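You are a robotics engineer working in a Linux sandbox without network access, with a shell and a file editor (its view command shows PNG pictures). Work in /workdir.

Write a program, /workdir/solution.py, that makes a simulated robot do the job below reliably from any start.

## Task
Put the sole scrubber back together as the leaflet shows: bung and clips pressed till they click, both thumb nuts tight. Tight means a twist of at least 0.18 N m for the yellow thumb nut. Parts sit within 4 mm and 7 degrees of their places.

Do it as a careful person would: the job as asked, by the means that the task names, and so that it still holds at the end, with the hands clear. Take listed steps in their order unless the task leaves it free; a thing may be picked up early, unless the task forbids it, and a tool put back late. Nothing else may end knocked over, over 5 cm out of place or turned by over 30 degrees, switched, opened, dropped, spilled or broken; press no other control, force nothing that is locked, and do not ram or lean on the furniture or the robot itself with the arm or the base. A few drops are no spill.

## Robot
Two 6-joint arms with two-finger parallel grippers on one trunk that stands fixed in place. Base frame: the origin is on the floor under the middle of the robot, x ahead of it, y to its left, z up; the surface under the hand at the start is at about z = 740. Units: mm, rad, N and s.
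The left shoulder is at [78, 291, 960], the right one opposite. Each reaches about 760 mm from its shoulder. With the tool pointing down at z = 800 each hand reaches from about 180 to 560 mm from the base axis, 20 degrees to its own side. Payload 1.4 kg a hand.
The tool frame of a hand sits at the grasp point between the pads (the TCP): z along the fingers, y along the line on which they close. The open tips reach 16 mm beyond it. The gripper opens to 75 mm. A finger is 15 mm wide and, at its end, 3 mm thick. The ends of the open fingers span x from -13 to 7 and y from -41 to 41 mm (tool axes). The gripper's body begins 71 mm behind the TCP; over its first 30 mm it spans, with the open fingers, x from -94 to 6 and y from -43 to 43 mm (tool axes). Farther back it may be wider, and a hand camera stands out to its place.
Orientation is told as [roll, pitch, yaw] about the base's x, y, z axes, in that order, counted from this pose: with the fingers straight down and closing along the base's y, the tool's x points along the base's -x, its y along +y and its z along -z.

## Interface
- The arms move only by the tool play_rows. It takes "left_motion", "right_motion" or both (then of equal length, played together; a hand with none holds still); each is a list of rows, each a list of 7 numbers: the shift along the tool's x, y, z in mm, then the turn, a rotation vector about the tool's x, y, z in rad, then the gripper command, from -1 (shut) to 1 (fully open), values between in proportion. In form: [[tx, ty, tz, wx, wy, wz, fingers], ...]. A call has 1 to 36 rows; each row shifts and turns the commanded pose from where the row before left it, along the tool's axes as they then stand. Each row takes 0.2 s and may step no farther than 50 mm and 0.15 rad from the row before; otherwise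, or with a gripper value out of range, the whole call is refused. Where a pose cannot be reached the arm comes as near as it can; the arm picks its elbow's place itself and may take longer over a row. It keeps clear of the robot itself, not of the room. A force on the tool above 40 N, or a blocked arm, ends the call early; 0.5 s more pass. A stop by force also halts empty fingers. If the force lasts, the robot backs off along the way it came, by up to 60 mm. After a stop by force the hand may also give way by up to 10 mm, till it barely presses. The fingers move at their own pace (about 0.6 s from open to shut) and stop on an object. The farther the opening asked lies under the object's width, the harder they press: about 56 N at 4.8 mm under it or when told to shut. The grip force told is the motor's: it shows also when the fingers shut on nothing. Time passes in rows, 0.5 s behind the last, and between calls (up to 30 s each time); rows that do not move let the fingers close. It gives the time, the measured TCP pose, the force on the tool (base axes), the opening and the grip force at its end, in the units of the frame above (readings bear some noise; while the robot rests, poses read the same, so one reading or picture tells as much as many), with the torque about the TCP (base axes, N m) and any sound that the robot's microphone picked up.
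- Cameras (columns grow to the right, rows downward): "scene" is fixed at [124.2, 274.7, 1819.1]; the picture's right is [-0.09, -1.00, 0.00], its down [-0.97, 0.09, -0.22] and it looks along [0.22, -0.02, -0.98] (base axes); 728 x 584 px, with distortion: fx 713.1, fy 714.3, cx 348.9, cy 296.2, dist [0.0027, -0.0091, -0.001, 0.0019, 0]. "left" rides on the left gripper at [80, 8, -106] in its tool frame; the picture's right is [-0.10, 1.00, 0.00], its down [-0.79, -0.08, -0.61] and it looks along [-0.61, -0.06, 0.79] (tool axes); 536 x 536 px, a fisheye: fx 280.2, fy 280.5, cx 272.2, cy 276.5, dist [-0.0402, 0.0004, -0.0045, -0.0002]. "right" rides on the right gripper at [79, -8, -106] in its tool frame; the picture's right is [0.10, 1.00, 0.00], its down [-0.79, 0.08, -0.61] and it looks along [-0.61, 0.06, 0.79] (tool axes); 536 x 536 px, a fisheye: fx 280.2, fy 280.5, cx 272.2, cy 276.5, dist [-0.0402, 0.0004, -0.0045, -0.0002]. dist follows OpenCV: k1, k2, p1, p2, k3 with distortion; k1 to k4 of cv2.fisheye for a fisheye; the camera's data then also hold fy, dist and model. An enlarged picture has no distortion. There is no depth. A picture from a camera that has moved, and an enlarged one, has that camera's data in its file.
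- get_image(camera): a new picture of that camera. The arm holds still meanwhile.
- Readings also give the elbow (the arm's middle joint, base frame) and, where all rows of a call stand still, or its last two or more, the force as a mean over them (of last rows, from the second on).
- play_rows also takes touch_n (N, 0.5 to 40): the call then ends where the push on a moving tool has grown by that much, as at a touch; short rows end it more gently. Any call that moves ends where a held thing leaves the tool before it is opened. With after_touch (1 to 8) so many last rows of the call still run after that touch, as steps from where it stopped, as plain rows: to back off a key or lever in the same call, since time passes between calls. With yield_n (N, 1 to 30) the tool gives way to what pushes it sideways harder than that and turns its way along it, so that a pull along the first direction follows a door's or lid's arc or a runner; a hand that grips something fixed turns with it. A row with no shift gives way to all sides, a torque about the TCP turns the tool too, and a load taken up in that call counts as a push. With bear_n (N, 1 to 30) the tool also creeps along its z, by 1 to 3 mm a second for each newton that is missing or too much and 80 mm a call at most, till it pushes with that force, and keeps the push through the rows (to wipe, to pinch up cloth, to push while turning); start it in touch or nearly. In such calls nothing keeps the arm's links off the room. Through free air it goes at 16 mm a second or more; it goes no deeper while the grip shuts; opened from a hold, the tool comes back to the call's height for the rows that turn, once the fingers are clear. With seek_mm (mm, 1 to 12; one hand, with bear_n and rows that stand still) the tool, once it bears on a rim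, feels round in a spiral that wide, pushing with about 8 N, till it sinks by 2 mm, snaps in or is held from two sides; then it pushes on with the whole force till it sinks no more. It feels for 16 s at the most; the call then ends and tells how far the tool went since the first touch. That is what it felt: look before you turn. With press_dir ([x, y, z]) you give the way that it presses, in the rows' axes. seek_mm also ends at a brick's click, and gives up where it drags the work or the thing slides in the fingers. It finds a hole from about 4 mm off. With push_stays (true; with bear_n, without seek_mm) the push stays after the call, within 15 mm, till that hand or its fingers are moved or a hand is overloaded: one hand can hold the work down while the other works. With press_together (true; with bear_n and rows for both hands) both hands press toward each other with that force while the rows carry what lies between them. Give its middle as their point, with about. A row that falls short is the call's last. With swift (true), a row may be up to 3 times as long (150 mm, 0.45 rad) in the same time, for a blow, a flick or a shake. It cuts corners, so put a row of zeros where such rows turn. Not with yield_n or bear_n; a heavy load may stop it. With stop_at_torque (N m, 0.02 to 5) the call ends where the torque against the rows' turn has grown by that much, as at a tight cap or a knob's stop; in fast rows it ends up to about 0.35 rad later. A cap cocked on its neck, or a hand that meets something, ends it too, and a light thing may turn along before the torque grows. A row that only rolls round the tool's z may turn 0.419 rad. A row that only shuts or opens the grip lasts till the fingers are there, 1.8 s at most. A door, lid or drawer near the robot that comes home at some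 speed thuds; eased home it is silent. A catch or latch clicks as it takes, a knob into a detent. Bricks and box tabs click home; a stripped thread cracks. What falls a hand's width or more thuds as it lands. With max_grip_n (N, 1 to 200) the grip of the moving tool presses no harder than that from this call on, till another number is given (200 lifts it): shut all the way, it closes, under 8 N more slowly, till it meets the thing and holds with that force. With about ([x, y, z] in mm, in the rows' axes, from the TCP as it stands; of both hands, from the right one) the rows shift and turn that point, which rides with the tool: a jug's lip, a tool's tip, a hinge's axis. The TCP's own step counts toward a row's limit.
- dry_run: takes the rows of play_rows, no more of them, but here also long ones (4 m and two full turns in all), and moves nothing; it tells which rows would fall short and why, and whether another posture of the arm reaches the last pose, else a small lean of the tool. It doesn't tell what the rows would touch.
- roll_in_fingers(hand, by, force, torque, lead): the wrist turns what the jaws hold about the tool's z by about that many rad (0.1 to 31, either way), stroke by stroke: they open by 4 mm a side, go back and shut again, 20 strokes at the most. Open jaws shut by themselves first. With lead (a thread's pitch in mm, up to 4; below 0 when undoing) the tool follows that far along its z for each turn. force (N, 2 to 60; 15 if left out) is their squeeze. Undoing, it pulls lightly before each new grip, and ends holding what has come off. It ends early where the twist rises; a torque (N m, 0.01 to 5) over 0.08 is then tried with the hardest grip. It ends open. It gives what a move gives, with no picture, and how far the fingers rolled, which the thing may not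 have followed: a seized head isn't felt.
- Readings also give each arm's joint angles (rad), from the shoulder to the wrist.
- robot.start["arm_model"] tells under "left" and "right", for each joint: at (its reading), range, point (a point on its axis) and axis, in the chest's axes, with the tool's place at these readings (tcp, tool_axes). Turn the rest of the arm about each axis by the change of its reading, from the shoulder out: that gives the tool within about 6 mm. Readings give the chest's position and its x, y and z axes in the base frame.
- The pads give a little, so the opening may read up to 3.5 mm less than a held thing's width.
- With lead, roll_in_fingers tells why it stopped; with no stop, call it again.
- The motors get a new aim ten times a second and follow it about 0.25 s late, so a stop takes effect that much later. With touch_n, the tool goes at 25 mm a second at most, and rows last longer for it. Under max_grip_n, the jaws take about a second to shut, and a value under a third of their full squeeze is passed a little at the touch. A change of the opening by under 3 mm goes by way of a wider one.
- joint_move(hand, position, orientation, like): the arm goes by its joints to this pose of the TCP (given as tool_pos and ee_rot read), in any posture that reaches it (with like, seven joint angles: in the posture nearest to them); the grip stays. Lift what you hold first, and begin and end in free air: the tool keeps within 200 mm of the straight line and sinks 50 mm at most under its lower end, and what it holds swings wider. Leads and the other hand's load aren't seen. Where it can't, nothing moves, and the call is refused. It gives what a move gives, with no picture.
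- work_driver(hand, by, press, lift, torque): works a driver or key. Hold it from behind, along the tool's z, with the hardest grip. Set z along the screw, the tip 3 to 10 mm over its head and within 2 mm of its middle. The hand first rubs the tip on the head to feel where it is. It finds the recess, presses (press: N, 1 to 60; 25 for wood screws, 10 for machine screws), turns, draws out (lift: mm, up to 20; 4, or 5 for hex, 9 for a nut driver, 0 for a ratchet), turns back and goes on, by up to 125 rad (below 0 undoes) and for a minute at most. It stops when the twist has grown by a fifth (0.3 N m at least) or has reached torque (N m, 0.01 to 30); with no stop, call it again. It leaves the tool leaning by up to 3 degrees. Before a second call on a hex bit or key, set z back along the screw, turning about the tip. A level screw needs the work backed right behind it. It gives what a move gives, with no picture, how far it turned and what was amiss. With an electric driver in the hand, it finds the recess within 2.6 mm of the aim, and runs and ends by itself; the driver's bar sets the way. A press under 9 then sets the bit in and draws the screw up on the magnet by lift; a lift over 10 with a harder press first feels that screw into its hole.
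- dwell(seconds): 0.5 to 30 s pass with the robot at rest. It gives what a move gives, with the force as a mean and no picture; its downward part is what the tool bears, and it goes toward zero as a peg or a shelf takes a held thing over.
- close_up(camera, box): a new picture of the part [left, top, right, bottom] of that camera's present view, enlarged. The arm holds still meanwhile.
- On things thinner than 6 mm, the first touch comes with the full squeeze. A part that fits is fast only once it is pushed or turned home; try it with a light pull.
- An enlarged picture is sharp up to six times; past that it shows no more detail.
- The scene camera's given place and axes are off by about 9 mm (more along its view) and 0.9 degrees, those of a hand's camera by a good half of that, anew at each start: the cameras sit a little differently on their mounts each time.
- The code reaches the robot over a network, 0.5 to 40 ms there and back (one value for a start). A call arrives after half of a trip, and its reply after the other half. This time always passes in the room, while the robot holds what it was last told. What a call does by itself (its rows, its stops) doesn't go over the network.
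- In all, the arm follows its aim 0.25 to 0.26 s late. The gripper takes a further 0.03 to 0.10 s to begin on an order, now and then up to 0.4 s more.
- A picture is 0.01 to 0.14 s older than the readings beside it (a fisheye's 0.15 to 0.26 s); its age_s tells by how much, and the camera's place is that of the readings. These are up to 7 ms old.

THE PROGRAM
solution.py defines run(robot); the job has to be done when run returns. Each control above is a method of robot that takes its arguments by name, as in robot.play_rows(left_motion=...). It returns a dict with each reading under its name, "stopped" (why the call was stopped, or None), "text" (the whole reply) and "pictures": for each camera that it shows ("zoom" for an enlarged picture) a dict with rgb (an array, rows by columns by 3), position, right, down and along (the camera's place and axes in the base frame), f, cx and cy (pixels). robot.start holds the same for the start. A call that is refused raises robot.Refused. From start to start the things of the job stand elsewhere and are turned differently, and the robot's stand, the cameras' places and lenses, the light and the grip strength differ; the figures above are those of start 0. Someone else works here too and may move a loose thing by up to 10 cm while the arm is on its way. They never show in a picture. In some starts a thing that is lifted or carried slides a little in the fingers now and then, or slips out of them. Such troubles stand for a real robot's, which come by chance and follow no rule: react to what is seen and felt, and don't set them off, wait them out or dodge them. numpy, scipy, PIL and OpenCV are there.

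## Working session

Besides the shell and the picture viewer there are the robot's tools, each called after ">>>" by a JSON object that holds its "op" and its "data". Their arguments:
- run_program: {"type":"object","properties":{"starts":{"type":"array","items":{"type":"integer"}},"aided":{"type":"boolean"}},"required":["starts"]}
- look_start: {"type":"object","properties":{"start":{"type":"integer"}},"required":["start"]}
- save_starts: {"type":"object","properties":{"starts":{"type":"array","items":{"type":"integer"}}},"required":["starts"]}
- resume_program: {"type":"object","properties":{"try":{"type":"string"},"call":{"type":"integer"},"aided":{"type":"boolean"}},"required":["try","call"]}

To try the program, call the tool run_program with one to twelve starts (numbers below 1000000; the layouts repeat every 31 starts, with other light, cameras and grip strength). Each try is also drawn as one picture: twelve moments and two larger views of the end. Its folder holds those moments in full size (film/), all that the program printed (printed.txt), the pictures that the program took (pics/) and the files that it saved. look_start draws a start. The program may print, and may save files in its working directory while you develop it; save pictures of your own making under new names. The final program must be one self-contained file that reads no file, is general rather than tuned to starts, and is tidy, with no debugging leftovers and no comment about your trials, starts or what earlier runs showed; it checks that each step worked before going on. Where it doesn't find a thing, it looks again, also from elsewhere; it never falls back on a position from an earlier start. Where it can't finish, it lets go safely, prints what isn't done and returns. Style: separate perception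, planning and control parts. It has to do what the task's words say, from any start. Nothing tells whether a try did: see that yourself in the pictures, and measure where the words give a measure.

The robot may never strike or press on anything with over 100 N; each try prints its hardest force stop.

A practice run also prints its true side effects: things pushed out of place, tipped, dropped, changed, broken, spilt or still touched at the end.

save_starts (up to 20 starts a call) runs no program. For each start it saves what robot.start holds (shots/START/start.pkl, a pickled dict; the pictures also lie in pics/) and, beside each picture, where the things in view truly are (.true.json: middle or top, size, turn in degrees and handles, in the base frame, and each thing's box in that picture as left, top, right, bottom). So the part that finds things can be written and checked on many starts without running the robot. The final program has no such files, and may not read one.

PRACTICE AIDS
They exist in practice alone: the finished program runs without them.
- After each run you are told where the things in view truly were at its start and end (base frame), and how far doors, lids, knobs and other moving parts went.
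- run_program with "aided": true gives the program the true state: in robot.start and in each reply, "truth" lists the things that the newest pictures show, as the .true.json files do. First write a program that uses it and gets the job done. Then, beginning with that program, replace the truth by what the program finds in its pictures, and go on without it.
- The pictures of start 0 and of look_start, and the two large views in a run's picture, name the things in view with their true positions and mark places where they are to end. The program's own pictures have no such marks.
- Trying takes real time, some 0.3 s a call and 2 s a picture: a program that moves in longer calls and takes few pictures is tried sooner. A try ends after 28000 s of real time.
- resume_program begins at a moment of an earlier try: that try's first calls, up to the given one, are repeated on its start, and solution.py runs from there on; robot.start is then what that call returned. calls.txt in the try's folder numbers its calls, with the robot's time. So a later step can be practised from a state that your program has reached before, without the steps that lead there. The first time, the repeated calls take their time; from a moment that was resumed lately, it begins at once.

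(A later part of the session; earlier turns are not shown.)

View /workdir/tmp/m0.png

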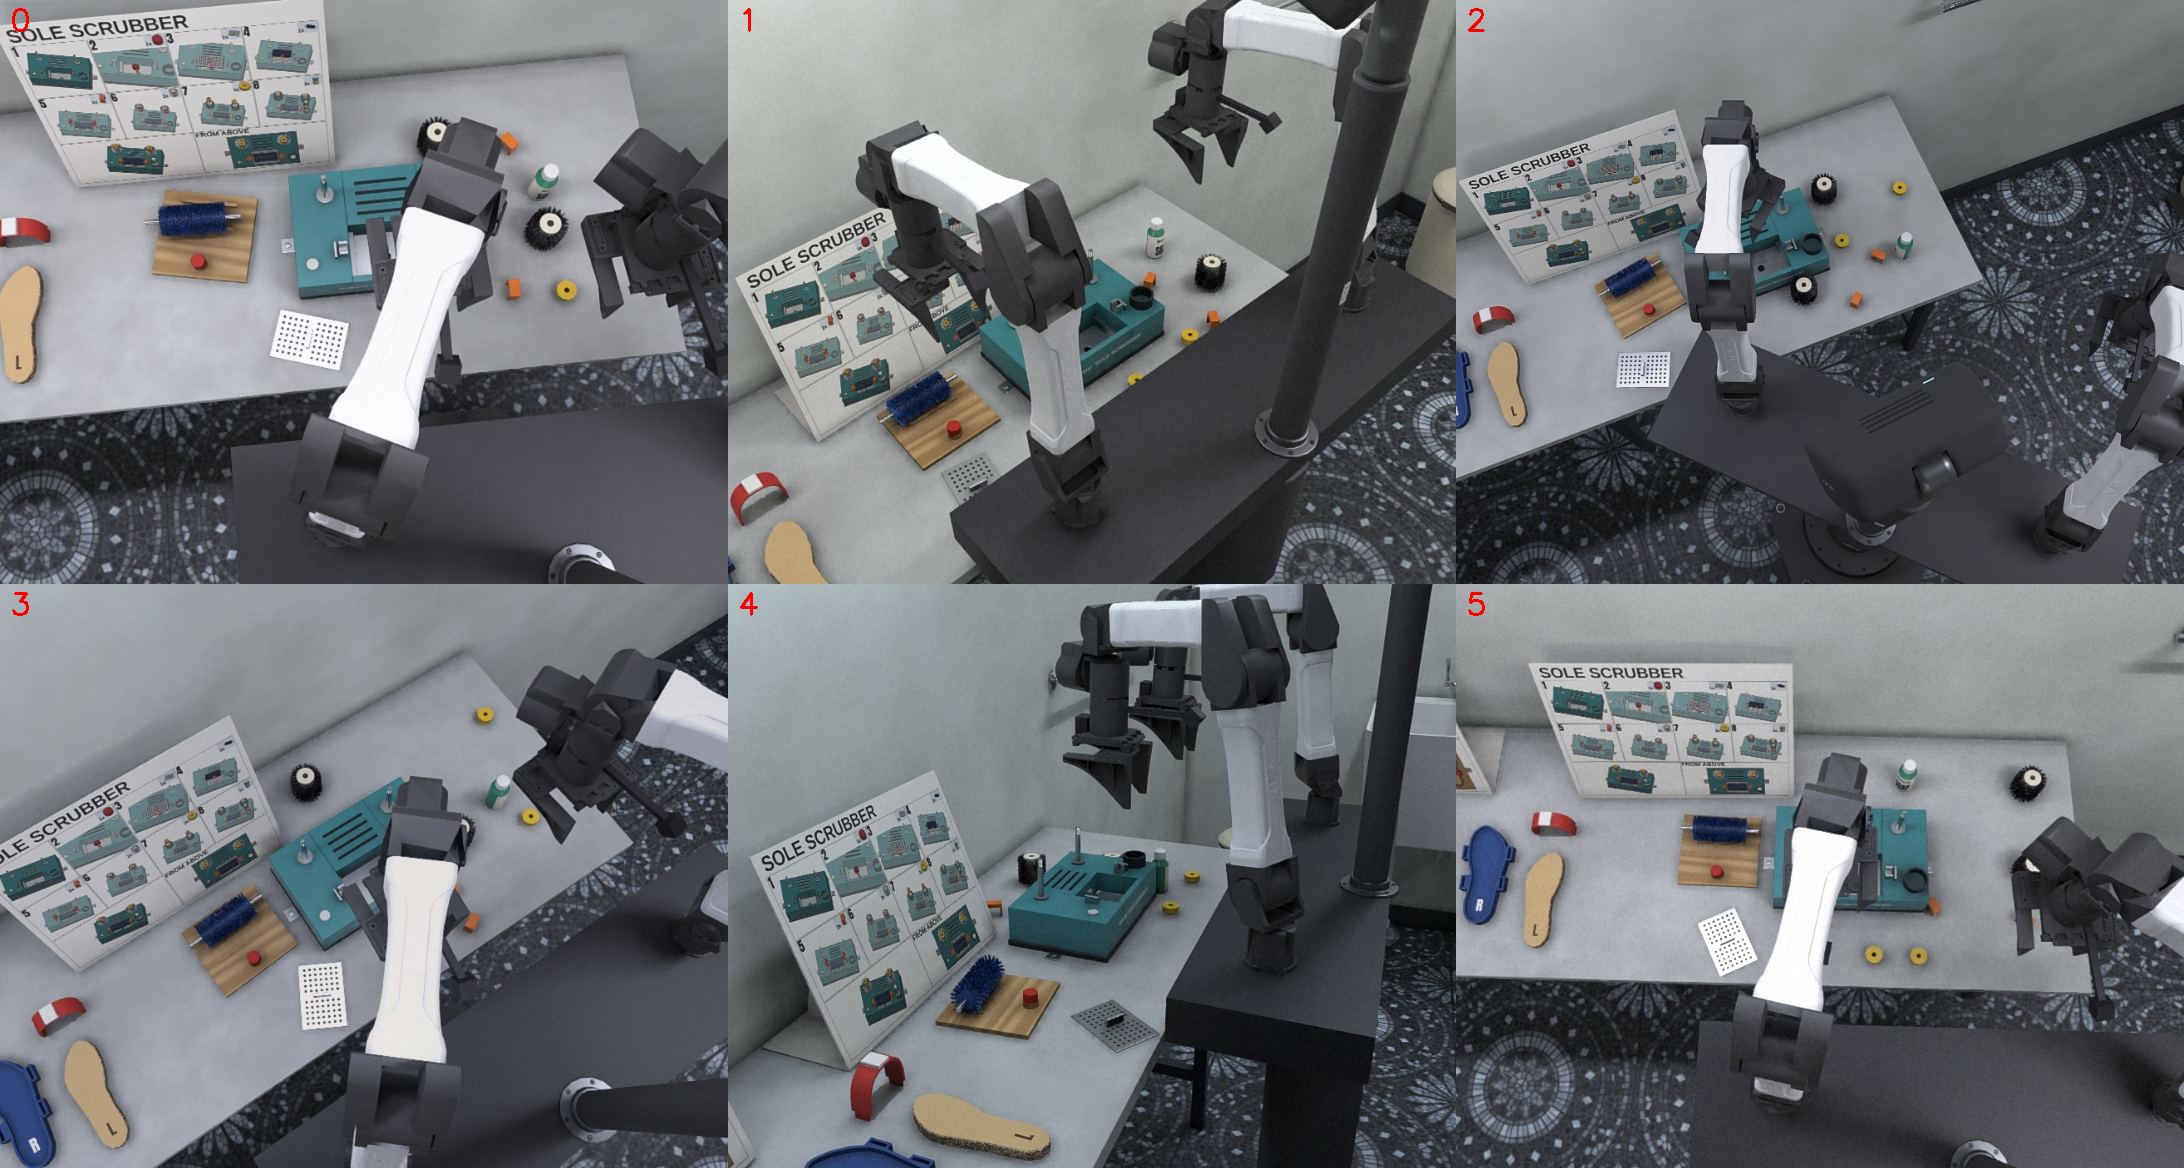

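View /workdir/tmp/m6.png

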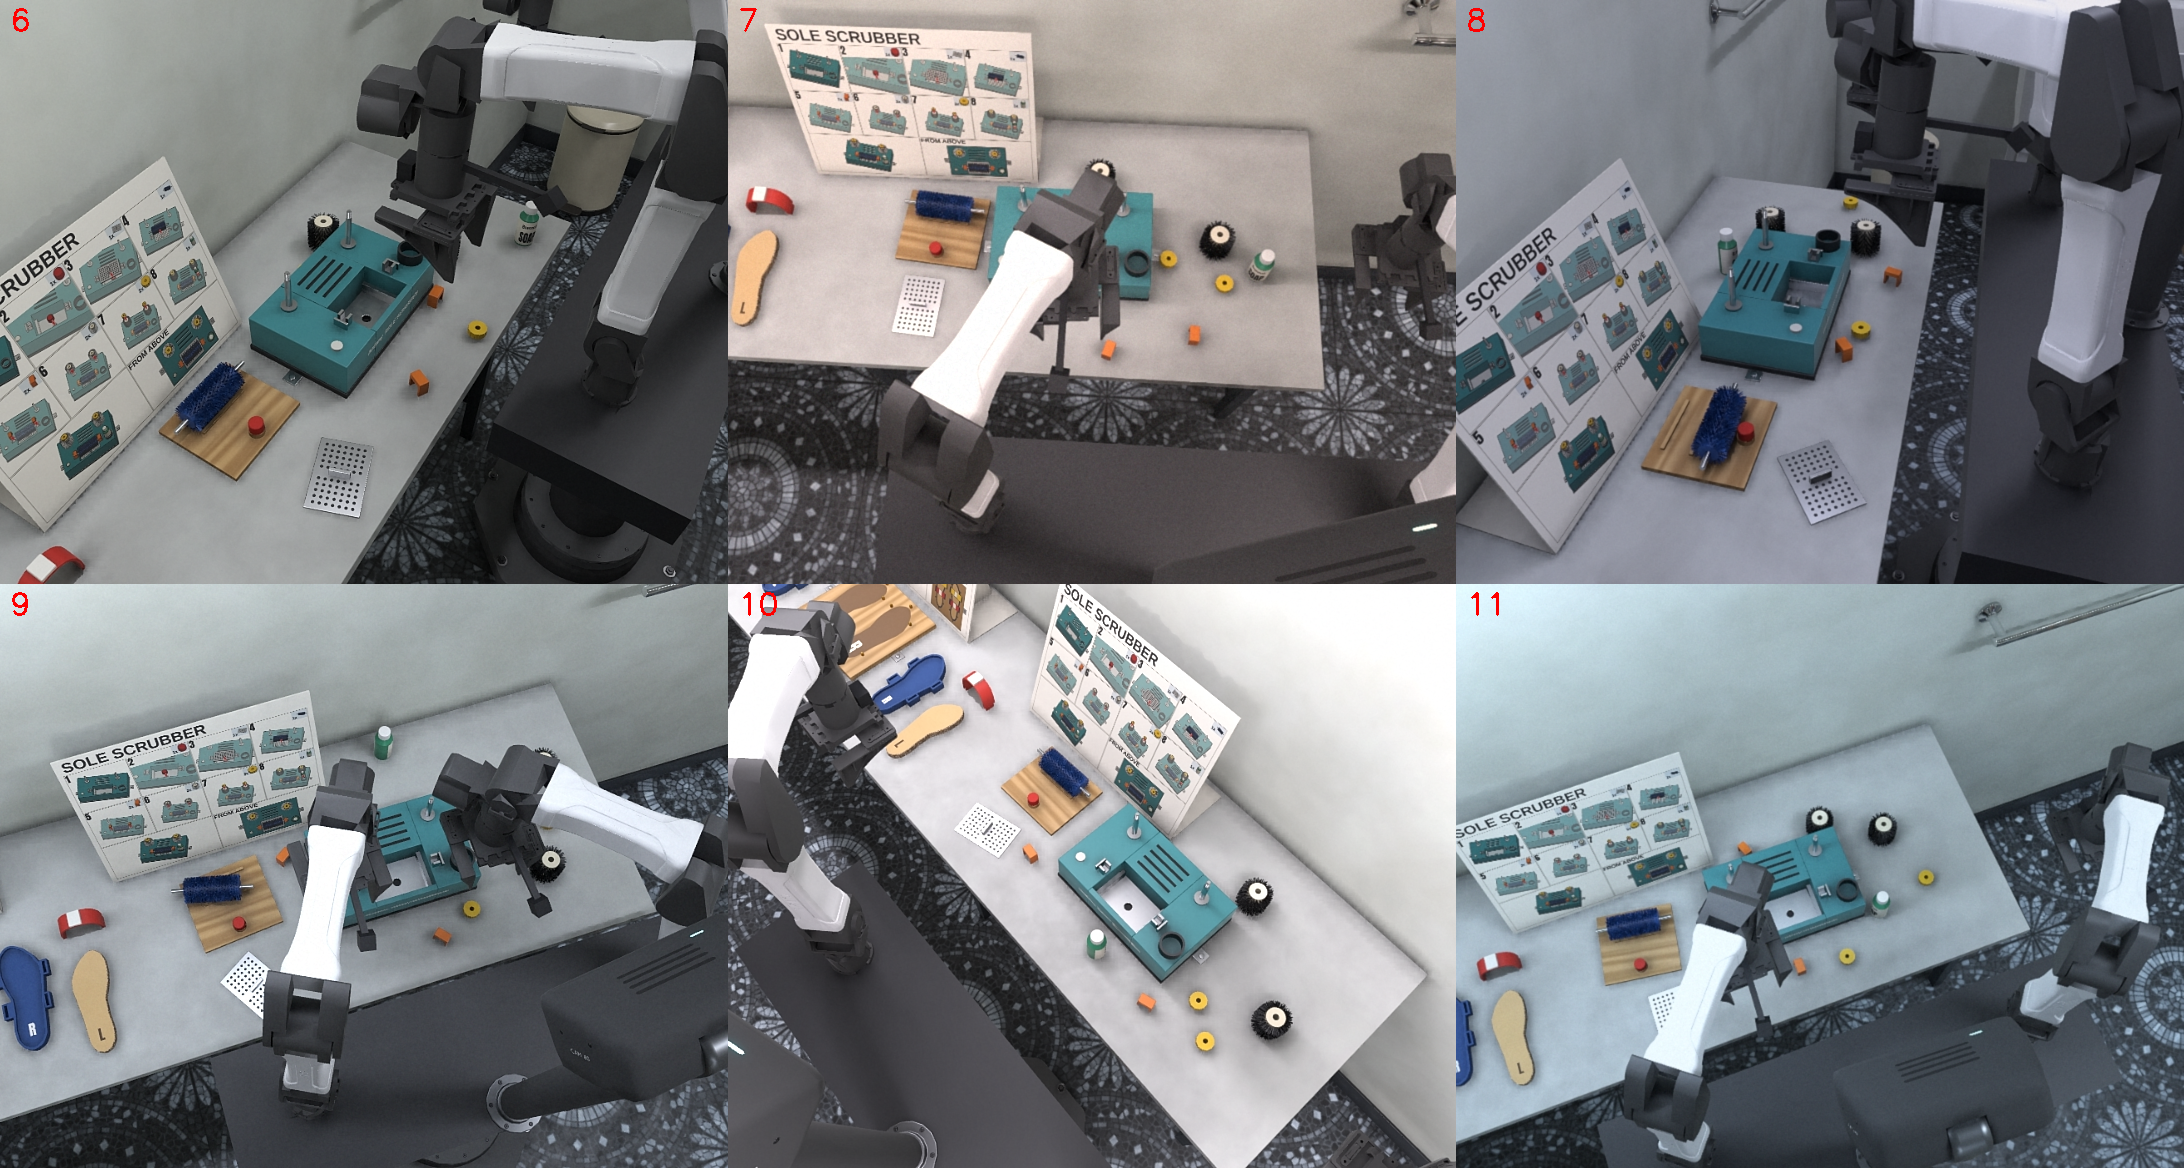

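```bash
cd /workdir; cat > solution.py <<'E'
def run(robot):
    for b in ([765-728,20,1040-728,190],[40,40,180,125],[170,45,310,130],[55,95,185,180],[175,100,315,185]):
        r=robot.close_up(camera="scene",box=b)
        print(r['text'])
        print({k:(v if k!='rgb' else v.shape) for k,v in r['pictures']['zoom'].items()})
E
python3 - <<'E'
import json,glob
for s in range(31):
    seen={}
    for f in glob.glob(f'/workdir/shots/{s}/pics/*.true.json'):
        for t in json.load(open(f))['things']:
            seen[(t['name'],tuple(t['centre']))]=t
    print(s,'; '.join(f"{k[0].split()[-1]} {[int(x) for x in k[1]]} y{int(t['yaw'])}" + (f" t{t['tilt']}" if t.get('tilt') else '') for k,t in sorted(seen.items())))
names={}
for f in glob.glob(f'/workdir/shots/*/pics/*.true.json'):
    for t in json.load(open(f))['things']:
        names[t['name']]=t
for n,t in names.items(): print(t)
E
```

```text
0 brush [447, -60, 767] y-178; brush [613, 90, 767] y-138; brush [517, 482, 776] y88; bottle [519, -65, 782] y-65; clip [360, 2, 753] y86; clip [600, -27, 753] y126; bung [452, 480, 760] y-102; sieve [316, 321, 748] y-108; nut [303, 154, 748] y36; nut [350, -79, 748] y87
1 brush [321, -264, 767] y-139; brush [511, -8, 767] y-133; brush [424, 326, 771] y91; bottle [453, -247, 782] y-76; leaflet [557, 281, 883] y-88; footbed [285, 612, 747] y0; clip [238, -181, 753] y-123; clip [389, -170, 753] y25; bung [342, 315, 760] y-90; strap [425, 605, 772] y0; sieve [239, 344, 748] y-10; board [390, 315, 748] y-90; nut [226, 22, 748] y-1; nut [241, -123, 748] y60
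2 brush [337, 299, 767] y0; brush [571, 353, 767] y-115; brush [213, 648, 771] y-34; bottle [510, 141, 782] y170; leaflet [315, 757, 883] y-45; clip [364, 190, 753] y86; clip [476, 184, 753] y-3; bung [168, 580, 760] y-34; sieve [51, 537, 748] y114; board [195, 620, 748] y-34; nut [479, 271, 748] y-116; nut [650, 202, 748] y133
3 brush [425, -134, 767] y-24; brush [660, 38, 767] y102; brush [513, 293, 771] y-86; bottle [446, -238, 782] y-15; clip [280, -58, 753] y-151; clip [348, -62, 753] y-42; bung [432, 287, 760] y-86; sieve [319, 223, 748] y152; board [480, 290, 748] y-86; nut [381, -269, 748] y51; nut [599, -332, 748] y34
4 brush [432, -134, 771] y-16 t8; brush [587, -86, 767] y19; brush [469, 357, 771] y-84; bottle [334, -127, 782] y-1; leaflet [617, 361, 883] y-90; clip [396, -204, 753] y-164; clip [585, 82, 753] y121; bung [389, 349, 760] y-84; sieve [260, 345, 748] y-34; board [436, 353, 748] y-84; nut [285, -195, 748] y-155; nut [286, -40, 748] y-175
5 brush [464, -146, 767] y-69; brush [636, -155, 767] y68; brush [524, 435, 771] y-91; bottle [641, 82, 782] y-118; clip [368, -134, 753] y-39; clip [389, 34, 753] y121; bung [443, 437, 760] y-91; sieve [316, 411, 748] y-154; board [491, 436, 748] y-91; nut [296, 63, 748] y-27; nut [297, 144, 748] y50
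6 brush [403, 72, 767] y86; brush [600, 160, 767] y55; brush [535, 550, 771] y-90; bottle [298, -49, 782] y-144; clip [301, 354, 753] y-119; clip [363, 179, 753] y-177; bung [454, 550, 760] y-90; sieve [320, 543, 748] y-69; board [502, 550, 748] y-90; nut [273, 207, 748] y-113
7 brush [542, -67, 767] y3; brush [657, 147, 767] y107; brush [583, 427, 771] y-95; bottle [494, -142, 782] y-122; clip [334, 117, 753] y71; clip [368, -28, 753] y-93; bung [502, 434, 760] y-95; sieve [401, 456, 748] y176; nut [467, -82, 748] y29; nut [508, 19, 749] y-16 t11
8 brush [370, -233, 767] y-131; brush [555, -236, 767] y61; brush [476, 267, 771] y93 t54; bottle [596, -107, 782] y-82; clip [304, -142, 753] y75; clip [350, 65, 753] y-141; bung [441, 265, 760] y-90; sieve [332, 300, 748] y-52; board [490, 265, 748] y-90; nut [333, 10, 748] y175; nut [427, -385, 748] y-37
9 brush [328, -232, 767] y-1; brush [516, -296, 767] y24; brush [464, 363, 775] y75 t8; bottle [649, -23, 782] y47; leaflet [616, 326, 883] y-89; clip [261, -5, 753] y130; clip [493, 222, 753] y34; bung [391, 335, 760] y-84; sieve [278, 336, 748] y-148; board [439, 339, 748] y-84; nut [293, -74, 748] y69; nut [413, -273, 748] y-50
10 brush [519, -219, 767] y165; brush [663, -49, 767] y119; brush [575, 378, 771] y-88; bottle [386, 71, 782] y75; footbed [435, 662, 747] y0; clip [386, -58, 753] y-163; clip [417, 292, 753] y-7; bung [494, 375, 760] y-88; sieve [391, 392, 748] y105; board [542, 377, 748] y-88; nut [415, -170, 748] y-36; nut [455, -115, 748] y-10
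11 brush [533, -248, 767] y-126; brush [591, -133, 767] y85; brush [514, 286, 771] y-98; bottle [382, -181, 782] y176; clip [325, 9, 753] y-90; clip [594, 30, 753] y-71; bung [434, 297, 760] y-98; sieve [337, 250, 748] y90; board [482, 290, 748] y-98; nut [312, -85, 748] y-162; nut [410, -295, 748] y-137
12 brush [326, -121, 767] y-174; brush [473, -149, 767] y-133; brush [440, 514, 772] y104 t24; bottle [371, -207, 782] y-64; leaflet [606, 457, 883] y-92; clip [254, 60, 753] y95; clip [649, 101, 753] y106; bung [369, 474, 760] y-76; sieve [263, 436, 748] y-105; board [416, 486, 748] y-76; nut [319, -37, 748] y70; nut [481, -23, 748] y154
13 brush [317, 175, 767] y-103; brush [355, -17, 767] y-175; brush [375, 630, 771] y-83; bottle [491, 21, 782] y-115; clip [261, 483, 753] y-168; clip [546, 262, 748] y-17 t90; bung [294, 620, 760] y-83; sieve [271, 287, 748] y99; board [342, 626, 748] y-83; nut [271, 71, 748] y134; nut [493, 101, 748] y-18
14 brush [374, -97, 767] y66; brush [699, -311, 767] y117; brush [546, 328, 771] y-103; bottle [506, -251, 782] y167; clip [347, -212, 753] y92; clip [355, 42, 753] y-126; bung [467, 347, 760] y-103; sieve [350, 227, 748] y-94; board [513, 336, 748] y-103; nut [539, -187, 748] y-57; nut [548, -320, 748] y161
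15 brush [230, -565, 767] y-111; brush [495, -439, 767] y30; brush [569, -184, 764] y133 t178; bottle [259, -392, 782] y9; clip [173, -483, 753] y-9; clip [293, -201, 753] y29; bung [625, -80, 760] y-135; sieve [439, -88, 748] y-141; nut [191, -342, 748] y-104; nut [364, -545, 748] y-38
16 brush [267, 229, 767] y89; brush [525, 79, 767] y104; brush [473, 645, 771] y-84; bottle [502, 175, 782] y114; clip [416, 511, 756] y154 t15; clip [430, 136, 753] y69; bung [393, 637, 760] y-84; sieve [288, 533, 748] y-179; nut [265, 320, 748] y-2; nut [369, 152, 748] y160
17 brush [383, -285, 767] y-131; brush [442, -417, 767] y110; brush [740, 85, 771] y-130; bottle [357, -149, 782] y-94; clip [470, -210, 753] y72; clip [704, 249, 753] y27; bung [678, 138, 760] y-130; sieve [558, 156, 748] y45; nut [256, -214, 748] y57; nut [510, 72, 748] y142
18 brush [420, -385, 767] y88; brush [608, -177, 767] y-118; brush [573, 315, 771] y-90; bottle [533, -261, 782] y-50; clip [320, 138, 753] y-130; clip [402, 43, 753] y-20; bung [492, 315, 760] y-90; sieve [394, 431, 748] y-73; board [540, 315, 748] y-90; nut [393, -103, 748] y-125; nut [665, -267, 748] y113
19 brush [333, -259, 767] y-105; brush [516, -382, 767] y-121; brush [515, 203, 771] y-93; bottle [614, -331, 782] y-74; leaflet [660, 158, 883] y-88; footbed [385, 462, 747] y0; clip [322, -48, 753] y170; clip [590, -160, 753] y98; bung [434, 207, 760] y-93; strap [525, 455, 772] y0; sole [430, 575, 748] y0; sieve [324, 164, 748] y133; board [482, 205, 748] y-93; nut [296, -161, 748] y54; nut [427, -460, 748] y-67
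20 brush [429, -80, 767] y49; brush [543, 69, 767] y165; brush [403, 446, 771] y-83; bottle [386, -203, 782] y-17; leaflet [557, 409, 883] y-91; clip [182, 7, 753] y-158; clip [185, 226, 753] y177; bung [323, 437, 760] y-83; sieve [212, 436, 748] y132; board [371, 442, 748] y-83; nut [275, -52, 748] y-143; nut [553, -65, 748] y-79
21 brush [422, -216, 767] y46; brush [577, -28, 767] y35; brush [466, 418, 771] y-99; bottle [294, -105, 782] y62; leaflet [612, 307, 883] y-92; clip [245, 114, 753] y119; clip [288, 132, 753] y-11; bung [386, 431, 760] y-99; sieve [252, 345, 748] y170; board [433, 423, 748] y-99; nut [228, -46, 748] y-72; nut [276, 28, 748] y-115
22 brush [356, -60, 767] y-33; brush [569, -260, 767] y-2; brush [697, 27, 771] y-136 t36; bottle [315, -438, 782] y-162; clip [483, 88, 753] y-117; clip [487, -306, 753] y107; bung [641, 87, 760] y-135; sieve [649, 246, 748] y-17; nut [339, -312, 748] y120; nut [407, -387, 748] y-163
23 brush [309, -123, 767] y-21; brush [444, -188, 769] y74 t4; brush [519, 288, 771] y-86; bottle [358, -363, 782] y-54; leaflet [656, 253, 883] y-88; footbed [385, 562, 747] y0; clip [626, -101, 753] y-96; clip [693, -74, 753] y35; bung [439, 283, 760] y-86; strap [525, 555, 772] y0; sieve [332, 169, 748] y-124; board [486, 286, 748] y-86; nut [504, -283, 748] y-101; nut [557, -391, 748] y-175
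24 brush [521, -250, 767] y19; brush [594, 26, 767] y-107; brush [523, 365, 771] y-90; bottle [673, 58, 782] y-63; clip [308, -83, 753] y-35; clip [358, -157, 753] y-35; bung [442, 365, 760] y-90; sieve [330, 271, 748] y32; board [490, 365, 748] y-90; nut [431, -112, 748] y-157; nut [571, -76, 748] y128
25 brush [358, -148, 767] y-146; brush [509, -313, 767] y130; brush [570, 326, 771] y-89; bottle [496, -165, 782] y-103; clip [352, 77, 753] y-142; clip [417, 169, 753] y166; bung [489, 325, 760] y-89; sieve [374, 382, 748] y-177; board [537, 326, 748] y-89; nut [362, -26, 748] y116; nut [679, 39, 748] y75
26 brush [274, -458, 767] y-174; brush [415, -549, 767] y143; brush [690, -180, 771] y-134; bottle [307, -623, 782] y99; clip [432, -132, 753] y-180; clip [645, -288, 753] y123; bung [632, -123, 760] y-134; sieve [571, -31, 748] y23; nut [246, -575, 748] y-140; nut [335, -306, 748] y-173
27 brush [459, -46, 767] y-172; brush [480, -178, 767] y-140; brush [533, 501, 771] y81 t54; bottle [337, -139, 782] y-171; leaflet [670, 445, 883] y-90; clip [337, 18, 753] y-29; clip [341, 212, 753] y100; bung [452, 497, 760] y-99; sieve [335, 444, 748] y169; board [499, 490, 748] y-99; nut [396, -41, 748] y-88; nut [535, 1, 748] y-30
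28 brush [475, -160, 767] y60; brush [577, -230, 767] y-152; brush [551, 464, 771] y-75; bottle [578, -124, 782] y-180; clip [361, 41, 753] y67; clip [663, -53, 753] y-77; bung [473, 444, 760] y-75; sieve [339, 214, 748] y-89; nut [345, 103, 748] y179; nut [509, -67, 748] y-78
29 brush [422, -116, 767] y-153; brush [610, -147, 767] y-41; brush [450, 426, 771] y97 t36; bottle [386, -205, 782] y16; clip [246, -193, 753] y67; clip [259, -39, 753] y98; bung [372, 398, 760] y-83; sieve [257, 320, 748] y-162; nut [294, 187, 748] y-57; nut [390, -288, 748] y-130
30 brush [264, -381, 767] y-138; brush [285, -123, 767] y-55; brush [462, 194, 771] y-90; bottle [433, -433, 782] y-83; leaflet [604, 252, 883] y-89; clip [303, 100, 753] y-145; clip [604, -54, 753] y129; bung [381, 194, 760] y-90; sieve [305, 349, 748] y-39; board [429, 194, 748] y-90; nut [404, -306, 748] y104; nut [465, -367, 748] y173
{'name': 'steel sieve', 'centre': [339.0, 214.0, 748.0], 'size': [110.0, 76.0, 16.0], 'yaw': -89.0, 'tilt': 0, 'foot_top_z': [740.0, 756.0], 'box': [264, 145, 346, 204]}
{'name': 'blue roller brush', 'centre': [551.0, 464.0, 771.0], 'size': [149.0, 47.0, 47.0], 'yaw': -75.0, 'tilt': 0, 'foot_top_z': [748.0, 795.0], 'box': [408, 268, 464, 303]}
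{'name': 'green soap bottle', 'centre': [578.0, -124.0, 782.0], 'size': [34.0, 34.0, 85.0], 'yaw': -180.0, 'tilt': 0, 'foot_top_z': [740.0, 825.0], 'box': [131, 304, 146, 321]}
{'name': 'black side brush', 'centre': [475.0, -160.0, 767.0], 'size': [57.0, 57.0, 55.0], 'yaw': 60.0, 'tilt': 0, 'foot_top_z': [740.0, 795.0], 'box': [89, 261, 124, 302]}
{'name': 'red drain bung', 'centre': [473.0, 444.0, 760.0], 'size': [22.0, 22.0, 22.0], 'yaw': -75.0, 'tilt': 0, 'foot_top_z': [749.0, 771.0], 'box': [427, 243, 441, 258]}
{'name': 'orange axle clip', 'centre': [361.0, 41.0, 753.0], 'size': [17.0, 28.0, 27.0], 'yaw': 67.0, 'tilt': 0, 'foot_top_z': [740.0, 767.0], 'box': [181, 192, 198, 217]}
{'name': 'yellow thumb nut', 'centre': [509.0, -67.0, 748.0], 'size': [30.0, 30.0, 16.0], 'yaw': -78.0, 'tilt': 0, 'foot_top_z': [740.0, 756.0], 'box': [147, 278, 164, 295]}
{'name': 'wooden draining board', 'centre': [390.0, 315.0, 748.0], 'size': [150.0, 140.0, 16.0], 'yaw': -90.0, 'tilt': 0, 'foot_top_z': [740.0, 756.0], 'box': [241, 165, 358, 259]}
{'name': 'left cork footbed', 'centre': [285.0, 612.0, 747.0], 'size': [183.0, 66.0, 14.0], 'yaw': 0.0, 'tilt': 0, 'foot_top_z': [740.0, 754.0], 'box': [433, 87, 518, 223]}
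{'name': 'leaflet', 'centre': [557.0, 281.0, 883.0], 'size': [420.0, 145.0, 287.0], 'yaw': -88.0, 'tilt': 0, 'foot_top_z': [740.0, 1027.0], 'box': [109, 263, 464, 456]}
{'name': 'red instep strap', 'centre': [425.0, 605.0, 772.0], 'size': [28.0, 75.0, 64.0], 'yaw': 0.0, 'tilt': 0, 'foot_top_z': [740.0, 804.0], 'box': [445, 228, 491, 262]}
{'name': 'right sandal sole', 'centre': [430.0, 575.0, 748.0], 'size': [192.0, 95.0, 16.0], 'yaw': 0.0, 'tilt': 0, 'foot_top_z': [740.0, 756.0], 'box': [405, 166, 469, 276]}
```

>>> {"op": "run_program", "data": {"starts": [7], "aided": true}}

```text
start 7: the program ran to its end; ended at 0 s after 5 calls; force stops 0; side effects: none; picture: runs/004_start7/film.png
truly, at the start (base frame, mm): steel sieve middle [401.0, 456.0, 748.0], turned 176.0 degrees; blue roller brush middle [583.0, 427.0, 771.0], turned -95.0 degrees; green soap bottle middle [494.0, -142.0, 782.0], turned -122.0 degrees; black side brush middle [657.0, 147.0, 767.0], turned 107.0 degrees; black side brush middle [542.0, -67.0, 767.0], turned 3.0 degrees; red drain bung middle [502.0, 434.0, 760.0], turned -95.0 degrees; orange axle clip middle [334.0, 117.0, 753.0], turned 71.0 degrees; yellow thumb nut middle [467.0, -82.0, 748.0], turned 29.0 degrees; orange axle clip middle [368.0, -28.0, 753.0], turned -93.0 degrees; yellow thumb nut middle [508.0, 19.0, 749.0], turned -16.0 degrees
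truly, at the end (base frame, mm): steel sieve middle [401.0, 456.0, 748.0], turned 176.0 degrees; blue roller brush middle [583.0, 427.0, 771.0], turned -95.0 degrees; green soap bottle middle [494.0, -142.0, 782.0], turned -122.0 degrees; black side brush middle [657.0, 147.0, 767.0], turned 107.0 degrees; black side brush middle [542.0, -67.0, 767.0], turned 3.0 degrees; red drain bung middle [502.0, 434.0, 760.0], turned -95.0 degrees; orange axle clip middle [334.0, 117.0, 753.0], turned 71.0 degrees; yellow thumb nut middle [467.0, -82.0, 748.0], turned 29.0 degrees; orange axle clip middle [368.0, -28.0, 753.0], turned -93.0 degrees; yellow thumb nut middle [508.0, 19.0, 749.0], turned -16.0 degrees
2.64 times; it has an f, cx and cy of its own
{'position': array([  25.9,  133.3, 1878.7]), 'right': array([ 0.0463, -0.9989,  0.    ]), 'down': array([-0.9392, -0.0436, -0.3405]), 'along': array([ 0.3401,  0.0158, -0.9403]), 'f': 1806.3, 'cx': 825.4, 'cy': 794.3, 'age_s': 0.087, 'rgb': (581, 728, 3)}
5.18 times; it has an f, cx and cy of its own
{'position': array([  25.9,  133.3, 1878.7]), 'right': array([ 0.0463, -0.9989,  0.    ]), 'down': array([-0.9392, -0.0436, -0.3405]), 'along': array([ 0.3401,  0.0158, -0.9403]), 'f': 3545.2, 'cx': 1604.1, 'cy': 1395.8, 'age_s': 0.103, 'rgb': (581, 728, 3)}
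5.19 times; it has an f, cx and cy of its own
{'position': array([  25.9,  133.3, 1878.7]), 'right': array([ 0.0463, -0.9989,  0.    ]), 'down': array([-0.9392, -0.0436, -0.3405]), 'along': array([ 0.3401,  0.0158, -0.9403]), 'f': 3551.5, 'cx': 930.0, 'cy': 1371.2, 'age_s': 0.087, 'rgb': (581, 728, 3)}
5.58 times; it has an f, cx and cy of its own
{'position': array([  25.9,  133.3, 1878.7]), 'right': array([ 0.0463, -0.9989,  0.    ]), 'down': array([-0.9392, -0.0436, -0.3405]), 'along': array([ 0.3401,  0.0158, -0.9403]), 'f': 3818.7, 'cx': 1643.5, 'cy': 1174.4, 'age_s': 0.113, 'rgb': (581, 728, 3)}
5.19 times; it has an f, cx and cy of its own
{'position': array([  25.9,  133.3, 1878.7]), 'right': array([ 0.0463, -0.9989,  0.    ]), 'down': array([-0.9392, -0.0436, -0.3405]), 'along': array([ 0.3401,  0.0158, -0.9403]), 'f': 3553.6, 'cx': 904.2, 'cy': 1087.0, 'age_s': 0.087, 'rgb': (581, 728, 3)}
```

```bash
cd /workdir; ls -R runs/004_start7; cat runs/004_start7/calls.txt; python3 -c "
import cv2,glob,numpy as np
fs=sorted(glob.glob('runs/004_start7/pics/*zoom*.png'));print(fs)
ims=[cv2.imread(f) for f in fs[1:5]]
cv2.imwrite('tmp/leaf.png',np.vstack([np.hstack(ims[:2]),np.hstack(ims[2:])]))
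"
```

```text
runs/004_start7:
calls.txt
film
film.png
pics
printed.txt
solution.py

runs/004_start7/film:
00_0s.png
01_0s.png
02_0s.png
03_0s.png
04_0s.png
05_0s.png
06_0s.png
07_0s.png
08_0s.png
09_0s.png
10_0s.png
11_0s.png

runs/004_start7/pics:
000_left.json
000_left.png
000_right.json
000_right.png
000_scene.json
000_scene.png
001_zoom.json
001_zoom.png
002_zoom.json
002_zoom.png
003_zoom.json
003_zoom.png
004_zoom.json
004_zoom.png
005_zoom.json
005_zoom.png
1 0.1 s close_up
2 0.1 s close_up
3 0.1 s close_up
4 0.2 s close_up
5 0.2 s close_up
['runs/004_start7/pics/001_zoom.png', 'runs/004_start7/pics/002_zoom.png', 'runs/004_start7/pics/003_zoom.png', 'runs/004_start7/pics/004_zoom.png', 'runs/004_start7/pics/005_zoom.png']
```

View /workdir/tmp/leaf.png

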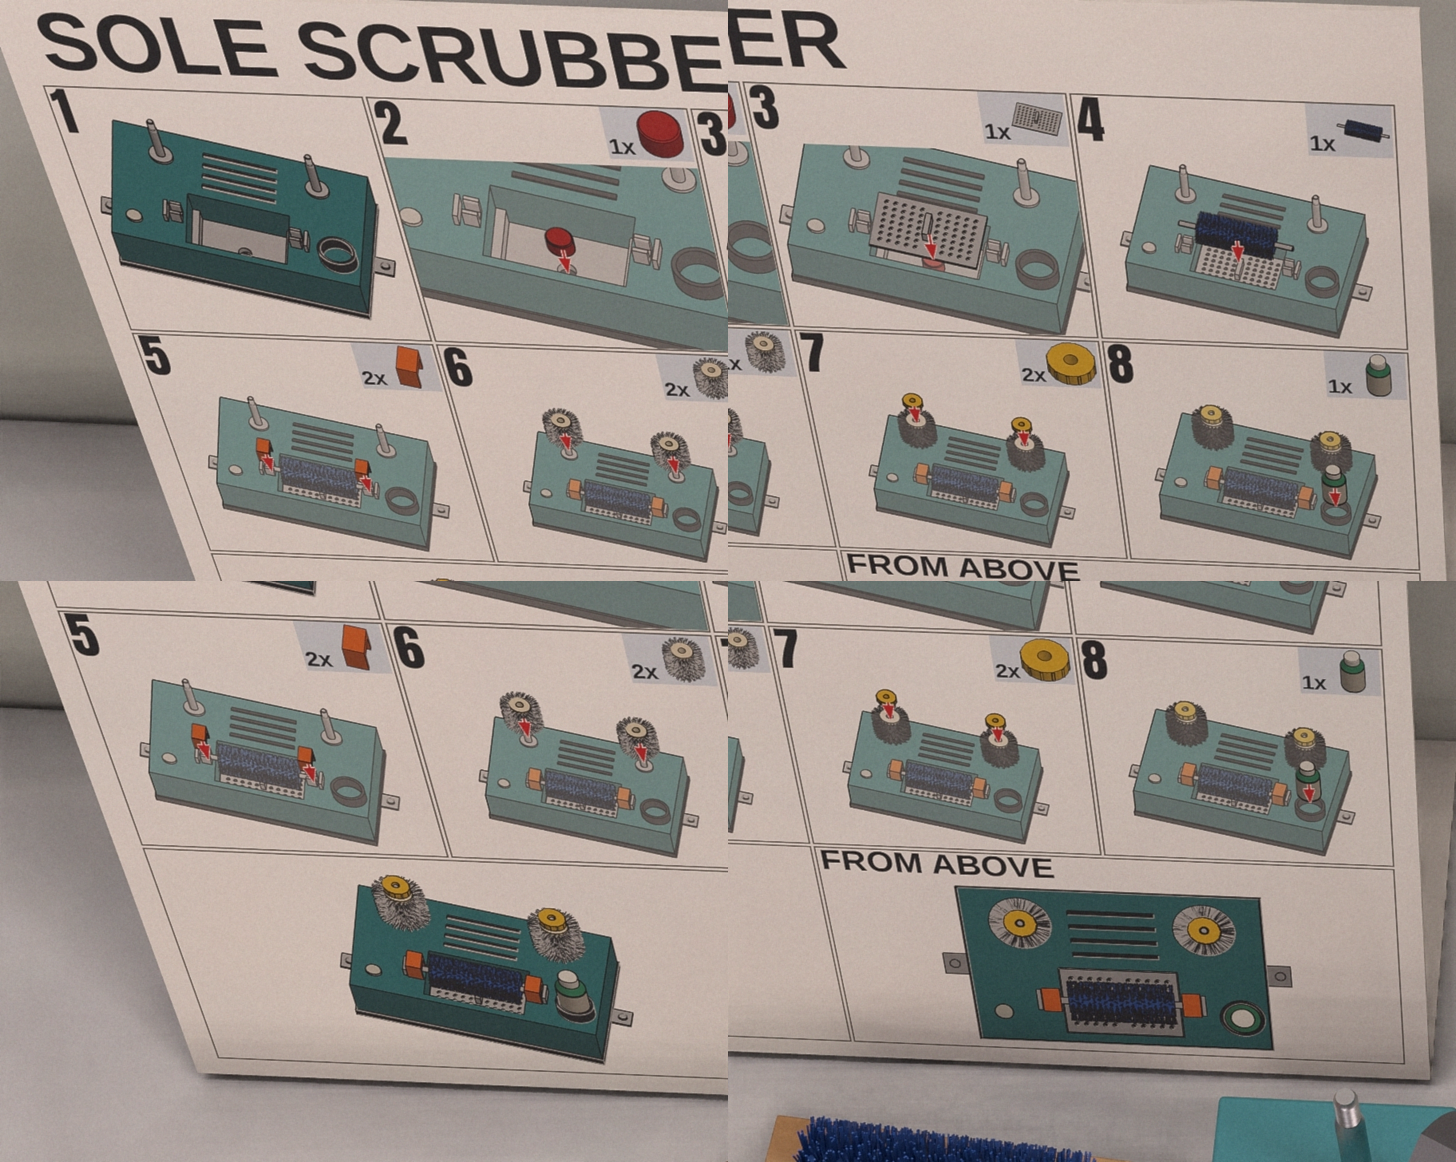

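View /workdir/runs/004_start7/film.png

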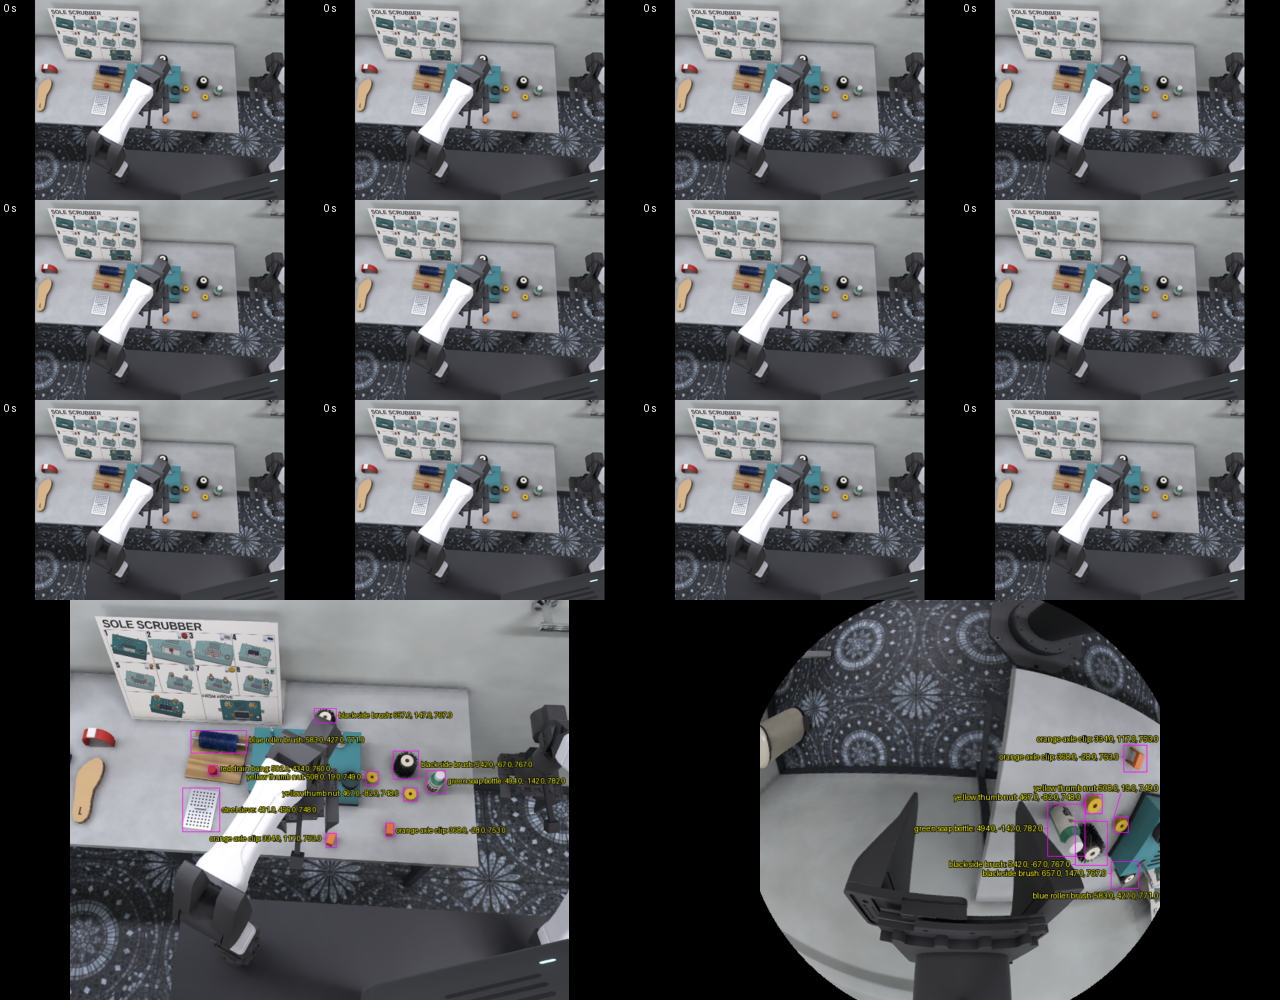

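```bash
cd /workdir
cat > solution.py <<'E'
import numpy as np, time, os
from scipy.spatial.transform import Rotation as Rot
R0=np.diag([-1.,1,-1])
def pose(r,h): return Rot.from_euler('xyz',r[h+'_ee_rot']).as_matrix()@R0, np.array(r[h+'_tool_pos'])
def rows(R,p,R1,p1,g,step=40,turn=0.12):
    w=Rot.from_matrix(R.T@R1).as_rotvec()
    n=int(max(1,np.ceil(np.linalg.norm(p1-p)/step),np.ceil(np.linalg.norm(w)/turn)))
    out=[]
    for i in range(n):
        Ri=R@Rot.from_rotvec(w*i/n).as_matrix()
        out.append([*(Ri.T@(p1-p)/n),*(w/n),g])
    return [[float(x) for x in r] for r in out]
def show(r,h): print(r['time_s'],r[h+'_tool_pos'],r[h+'_ee_rot'],r[h+'_force'],r[h+'_moment'],r[h+'_opening'],r[h+'_joint angles'],r['stopped'],list(r.get('pictures',{})))
def run(robot):
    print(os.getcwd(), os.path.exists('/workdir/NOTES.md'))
    print([a for a in dir(robot) if not a.startswith('_')])
    r=robot.start; h='left'
    show(r,h)
    robot.close_up(camera='scene',box=[320,200,520,400])
    robot.close_up(camera='scene',box=[345,255,465,355])
    R,p=pose(r,h)
    for i in range(2):
        t=time.time(); r=robot.play_rows(left_motion=[[0,0,0,0,0,0,1]]*2); show(r,h); print(time.time()-t)
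    print(r['text'])
    for p1,yaw,pitch in (([400,200,960],-.4,0),([440,130,930],0,0),([470,120,880],0,0),([450,170,860],0,-.3),([470,170,860],-1.2,0),([500,130,900],-1.57,0)):
        R1=Rot.from_euler('xyz',[0,pitch,yaw]).as_matrix()@R0; p1=np.array(p1,float)
        rr=rows(R,p,R1,p1,1)
        t=time.time(); d=robot.dry_run(left_motion=rr); print(d['text'],time.time()-t)
        t=time.time(); r=robot.play_rows(left_motion=rr); print('cmd',p1,yaw,pitch,len(rr),time.time()-t); show(r,h)
        R,p=R1,p1
        t=time.time(); r=robot.dwell(seconds=1); show(r,h); print(time.time()-t)
        t=time.time(); r=robot.get_image(camera='left'); print(time.time()-t,r.keys())
        t=time.time(); r=robot.close_up(camera='left',box=[150,60,400,310]); print(time.time()-t,r['text'],{k:v for k,v in r['pictures']['zoom'].items() if k!='rgb'})
E
```

```text
(no output)
```

>>> {"op": "run_program", "data": {"starts": [10]}}

```text
start 10: the program ran to its end; ended at 21 s after 34 calls; force stops 0; side effects: none; picture: runs/005_start10/film.png
truly, at the start (base frame, mm): steel sieve middle [391.0, 392.0, 748.0], turned 105.0 degrees; blue roller brush middle [575.0, 378.0, 771.0], turned -88.0 degrees; green soap bottle middle [386.0, 71.0, 782.0], turned 75.0 degrees; black side brush middle [663.0, -49.0, 767.0], turned 119.0 degrees; black side brush middle [519.0, -219.0, 767.0], turned 165.0 degrees; red drain bung middle [494.0, 375.0, 760.0], turned -88.0 degrees; orange axle clip middle [386.0, -58.0, 753.0], turned -163.0 degrees; yellow thumb nut middle [455.0, -115.0, 748.0], turned -10.0 degrees; orange axle clip middle [417.0, 292.0, 753.0], turned -7.0 degrees; yellow thumb nut middle [415.0, -170.0, 748.0], turned -36.0 degrees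; left cork footbed middle [435.0, 662.0, 747.0], turned 0.0 degrees; wooden draining board middle [542.0, 377.0, 748.0], turned -88.0 degrees
truly, at the end (base frame, mm): steel sieve middle [391.0, 392.0, 748.0], turned 105.0 degrees; blue roller brush middle [575.0, 378.0, 771.0], turned -88.0 degrees; green soap bottle middle [386.0, 71.0, 782.0], turned 75.0 degrees; black side brush middle [663.0, -49.0, 767.0], turned 119.0 degrees; black side brush middle [519.0, -219.0, 767.0], turned 165.0 degrees; red drain bung middle [494.0, 375.0, 760.0], turned -88.0 degrees; orange axle clip middle [386.0, -58.0, 753.0], turned -163.0 degrees; yellow thumb nut middle [455.0, -115.0, 748.0], turned -10.0 degrees; orange axle clip middle [417.0, 292.0, 753.0], turned -7.0 degrees; yellow thumb nut middle [415.0, -170.0, 748.0], turned -36.0 degrees; wooden draining board middle [542.0, 377.0, 748.0], turned -88.0 degrees; leaflet middle [710.0, 351.0, 883.0], turned -89.0 degrees
right': array([ 0.0992,  0.9951, -0.0022]), 'down': array([ 0.789 , -0.0773,  0.6095]), 'along': array([ 0.6063, -0.0623, -0.7928]), 'f': 402.9, 'cx': 260.1, 'cy': 474.8, 'age_s': 0.189}
every row is in reach 0.1492023468017578
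cmd [450. 170. 860.] 0 -0.3 3 1.2137863636016846
12.2 [450.2, 166.2, 856.8] [-0.005, -0.288, 0.0] [3.1, -1.8, -0.1] [0.0, 0.06, 0.05] 75.0 [0.332, 0.52, 0.0, 1.651, 0.695, 1.658, 0.319] None []
13.7 [448.9, 167.0, 856.0] [-0.004, -0.286, 0.0] [2.5, -1.5, -0.1] [-0.05, 0.04, -0.01] 75.0 [0.332, 0.518, 0.0, 1.658, 0.693, 1.66, 0.319] None []
1.2470180988311768
1.5758895874023438 dict_keys(['stopped', 'text', 'taken', 'pictures'])
1.1060009002685547 1.44 times; it has an f, cx and cy of its own {'position': array([342.2, 175.4, 935. ]), 'right': array([0.0942, 0.9953, 0.023 ]), 'down': array([ 0.5823, -0.0738,  0.8096]), 'along': array([ 0.8075, -0.0629, -0.5865]), 'f': 402.9, 'cx': 260.1, 'cy': 474.8, 'age_s': 0.181}
every row is in reach 0.16094136238098145
cmd [470. 170. 860.] -1.2 0 11 1.77632737159729
16.4 [470.4, 171.9, 863.0] [0.01, -0.012, -1.19] [-1.6, 1.1, -0.6] [0.01, -0.02, 0.06] 75.0 [0.377, 0.785, 0.0, 1.197, 1.143, 1.569, -0.813] None []
18.0 [470.4, 171.8, 862.9] [0.01, -0.01, -1.19] [-3.2, 1.6, 0.1] [0.0, -0.02, 0.03] 75.0 [0.377, 0.785, 0.0, 1.197, 1.145, 1.571, -0.813] None []
2.214315891265869
1.7916741371154785 dict_keys(['stopped', 'text', 'taken', 'pictures'])
1.091890573501587 1.44 times; it has an f, cx and cy of its own {'position': array([446.2, 249.5, 968.2]), 'right': array([0.9602, 0.2791, 0.0112]), 'down': array([ 0.2122, -0.7549,  0.6206]), 'along': array([ 0.1817, -0.5935, -0.784 ]), 'f': 402.9, 'cx': 260.1, 'cy': 474.8, 'age_s': 0.179}
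every row is in reach 0.15194368362426758
cmd [500. 130. 900.] -1.57 0 4 1.1960957050323486
19.3 [500.4, 132.7, 903.3] [0.011, -0.005, -1.555] [-4.9, 2.4, -1.6] [-0.04, -0.02, 0.05] 75.0 [0.447, 0.96, 0.0, 0.723, 1.449, 1.571, -1.108] None []
20.8 [500.6, 132.4, 903.4] [0.01, -0.007, -1.555] [-4.5, 3.1, -0.9] [-0.03, -0.02, 0.02] 75.0 [0.447, 0.96, 0.0, 0.723, 1.447, 1.571, -1.108] None []
1.1470508575439453
1.540402889251709 dict_keys(['stopped', 'text', 'taken', 'pictures'])
0.9164345264434814 1.44 times; it has an f, cx and cy of its own {'position': array([ 505.8,  213. , 1008.9]), 'right': array([ 0.9966, -0.0821,  0.012 ]), 'down': array([-0.072 , -0.7837,  0.6171]), 'along': array([-0.0413, -0.6158, -0.7868]), 'f': 402.9, 'cx': 260.1, 'cy': 474.8, 'age_s': 0.205}
```

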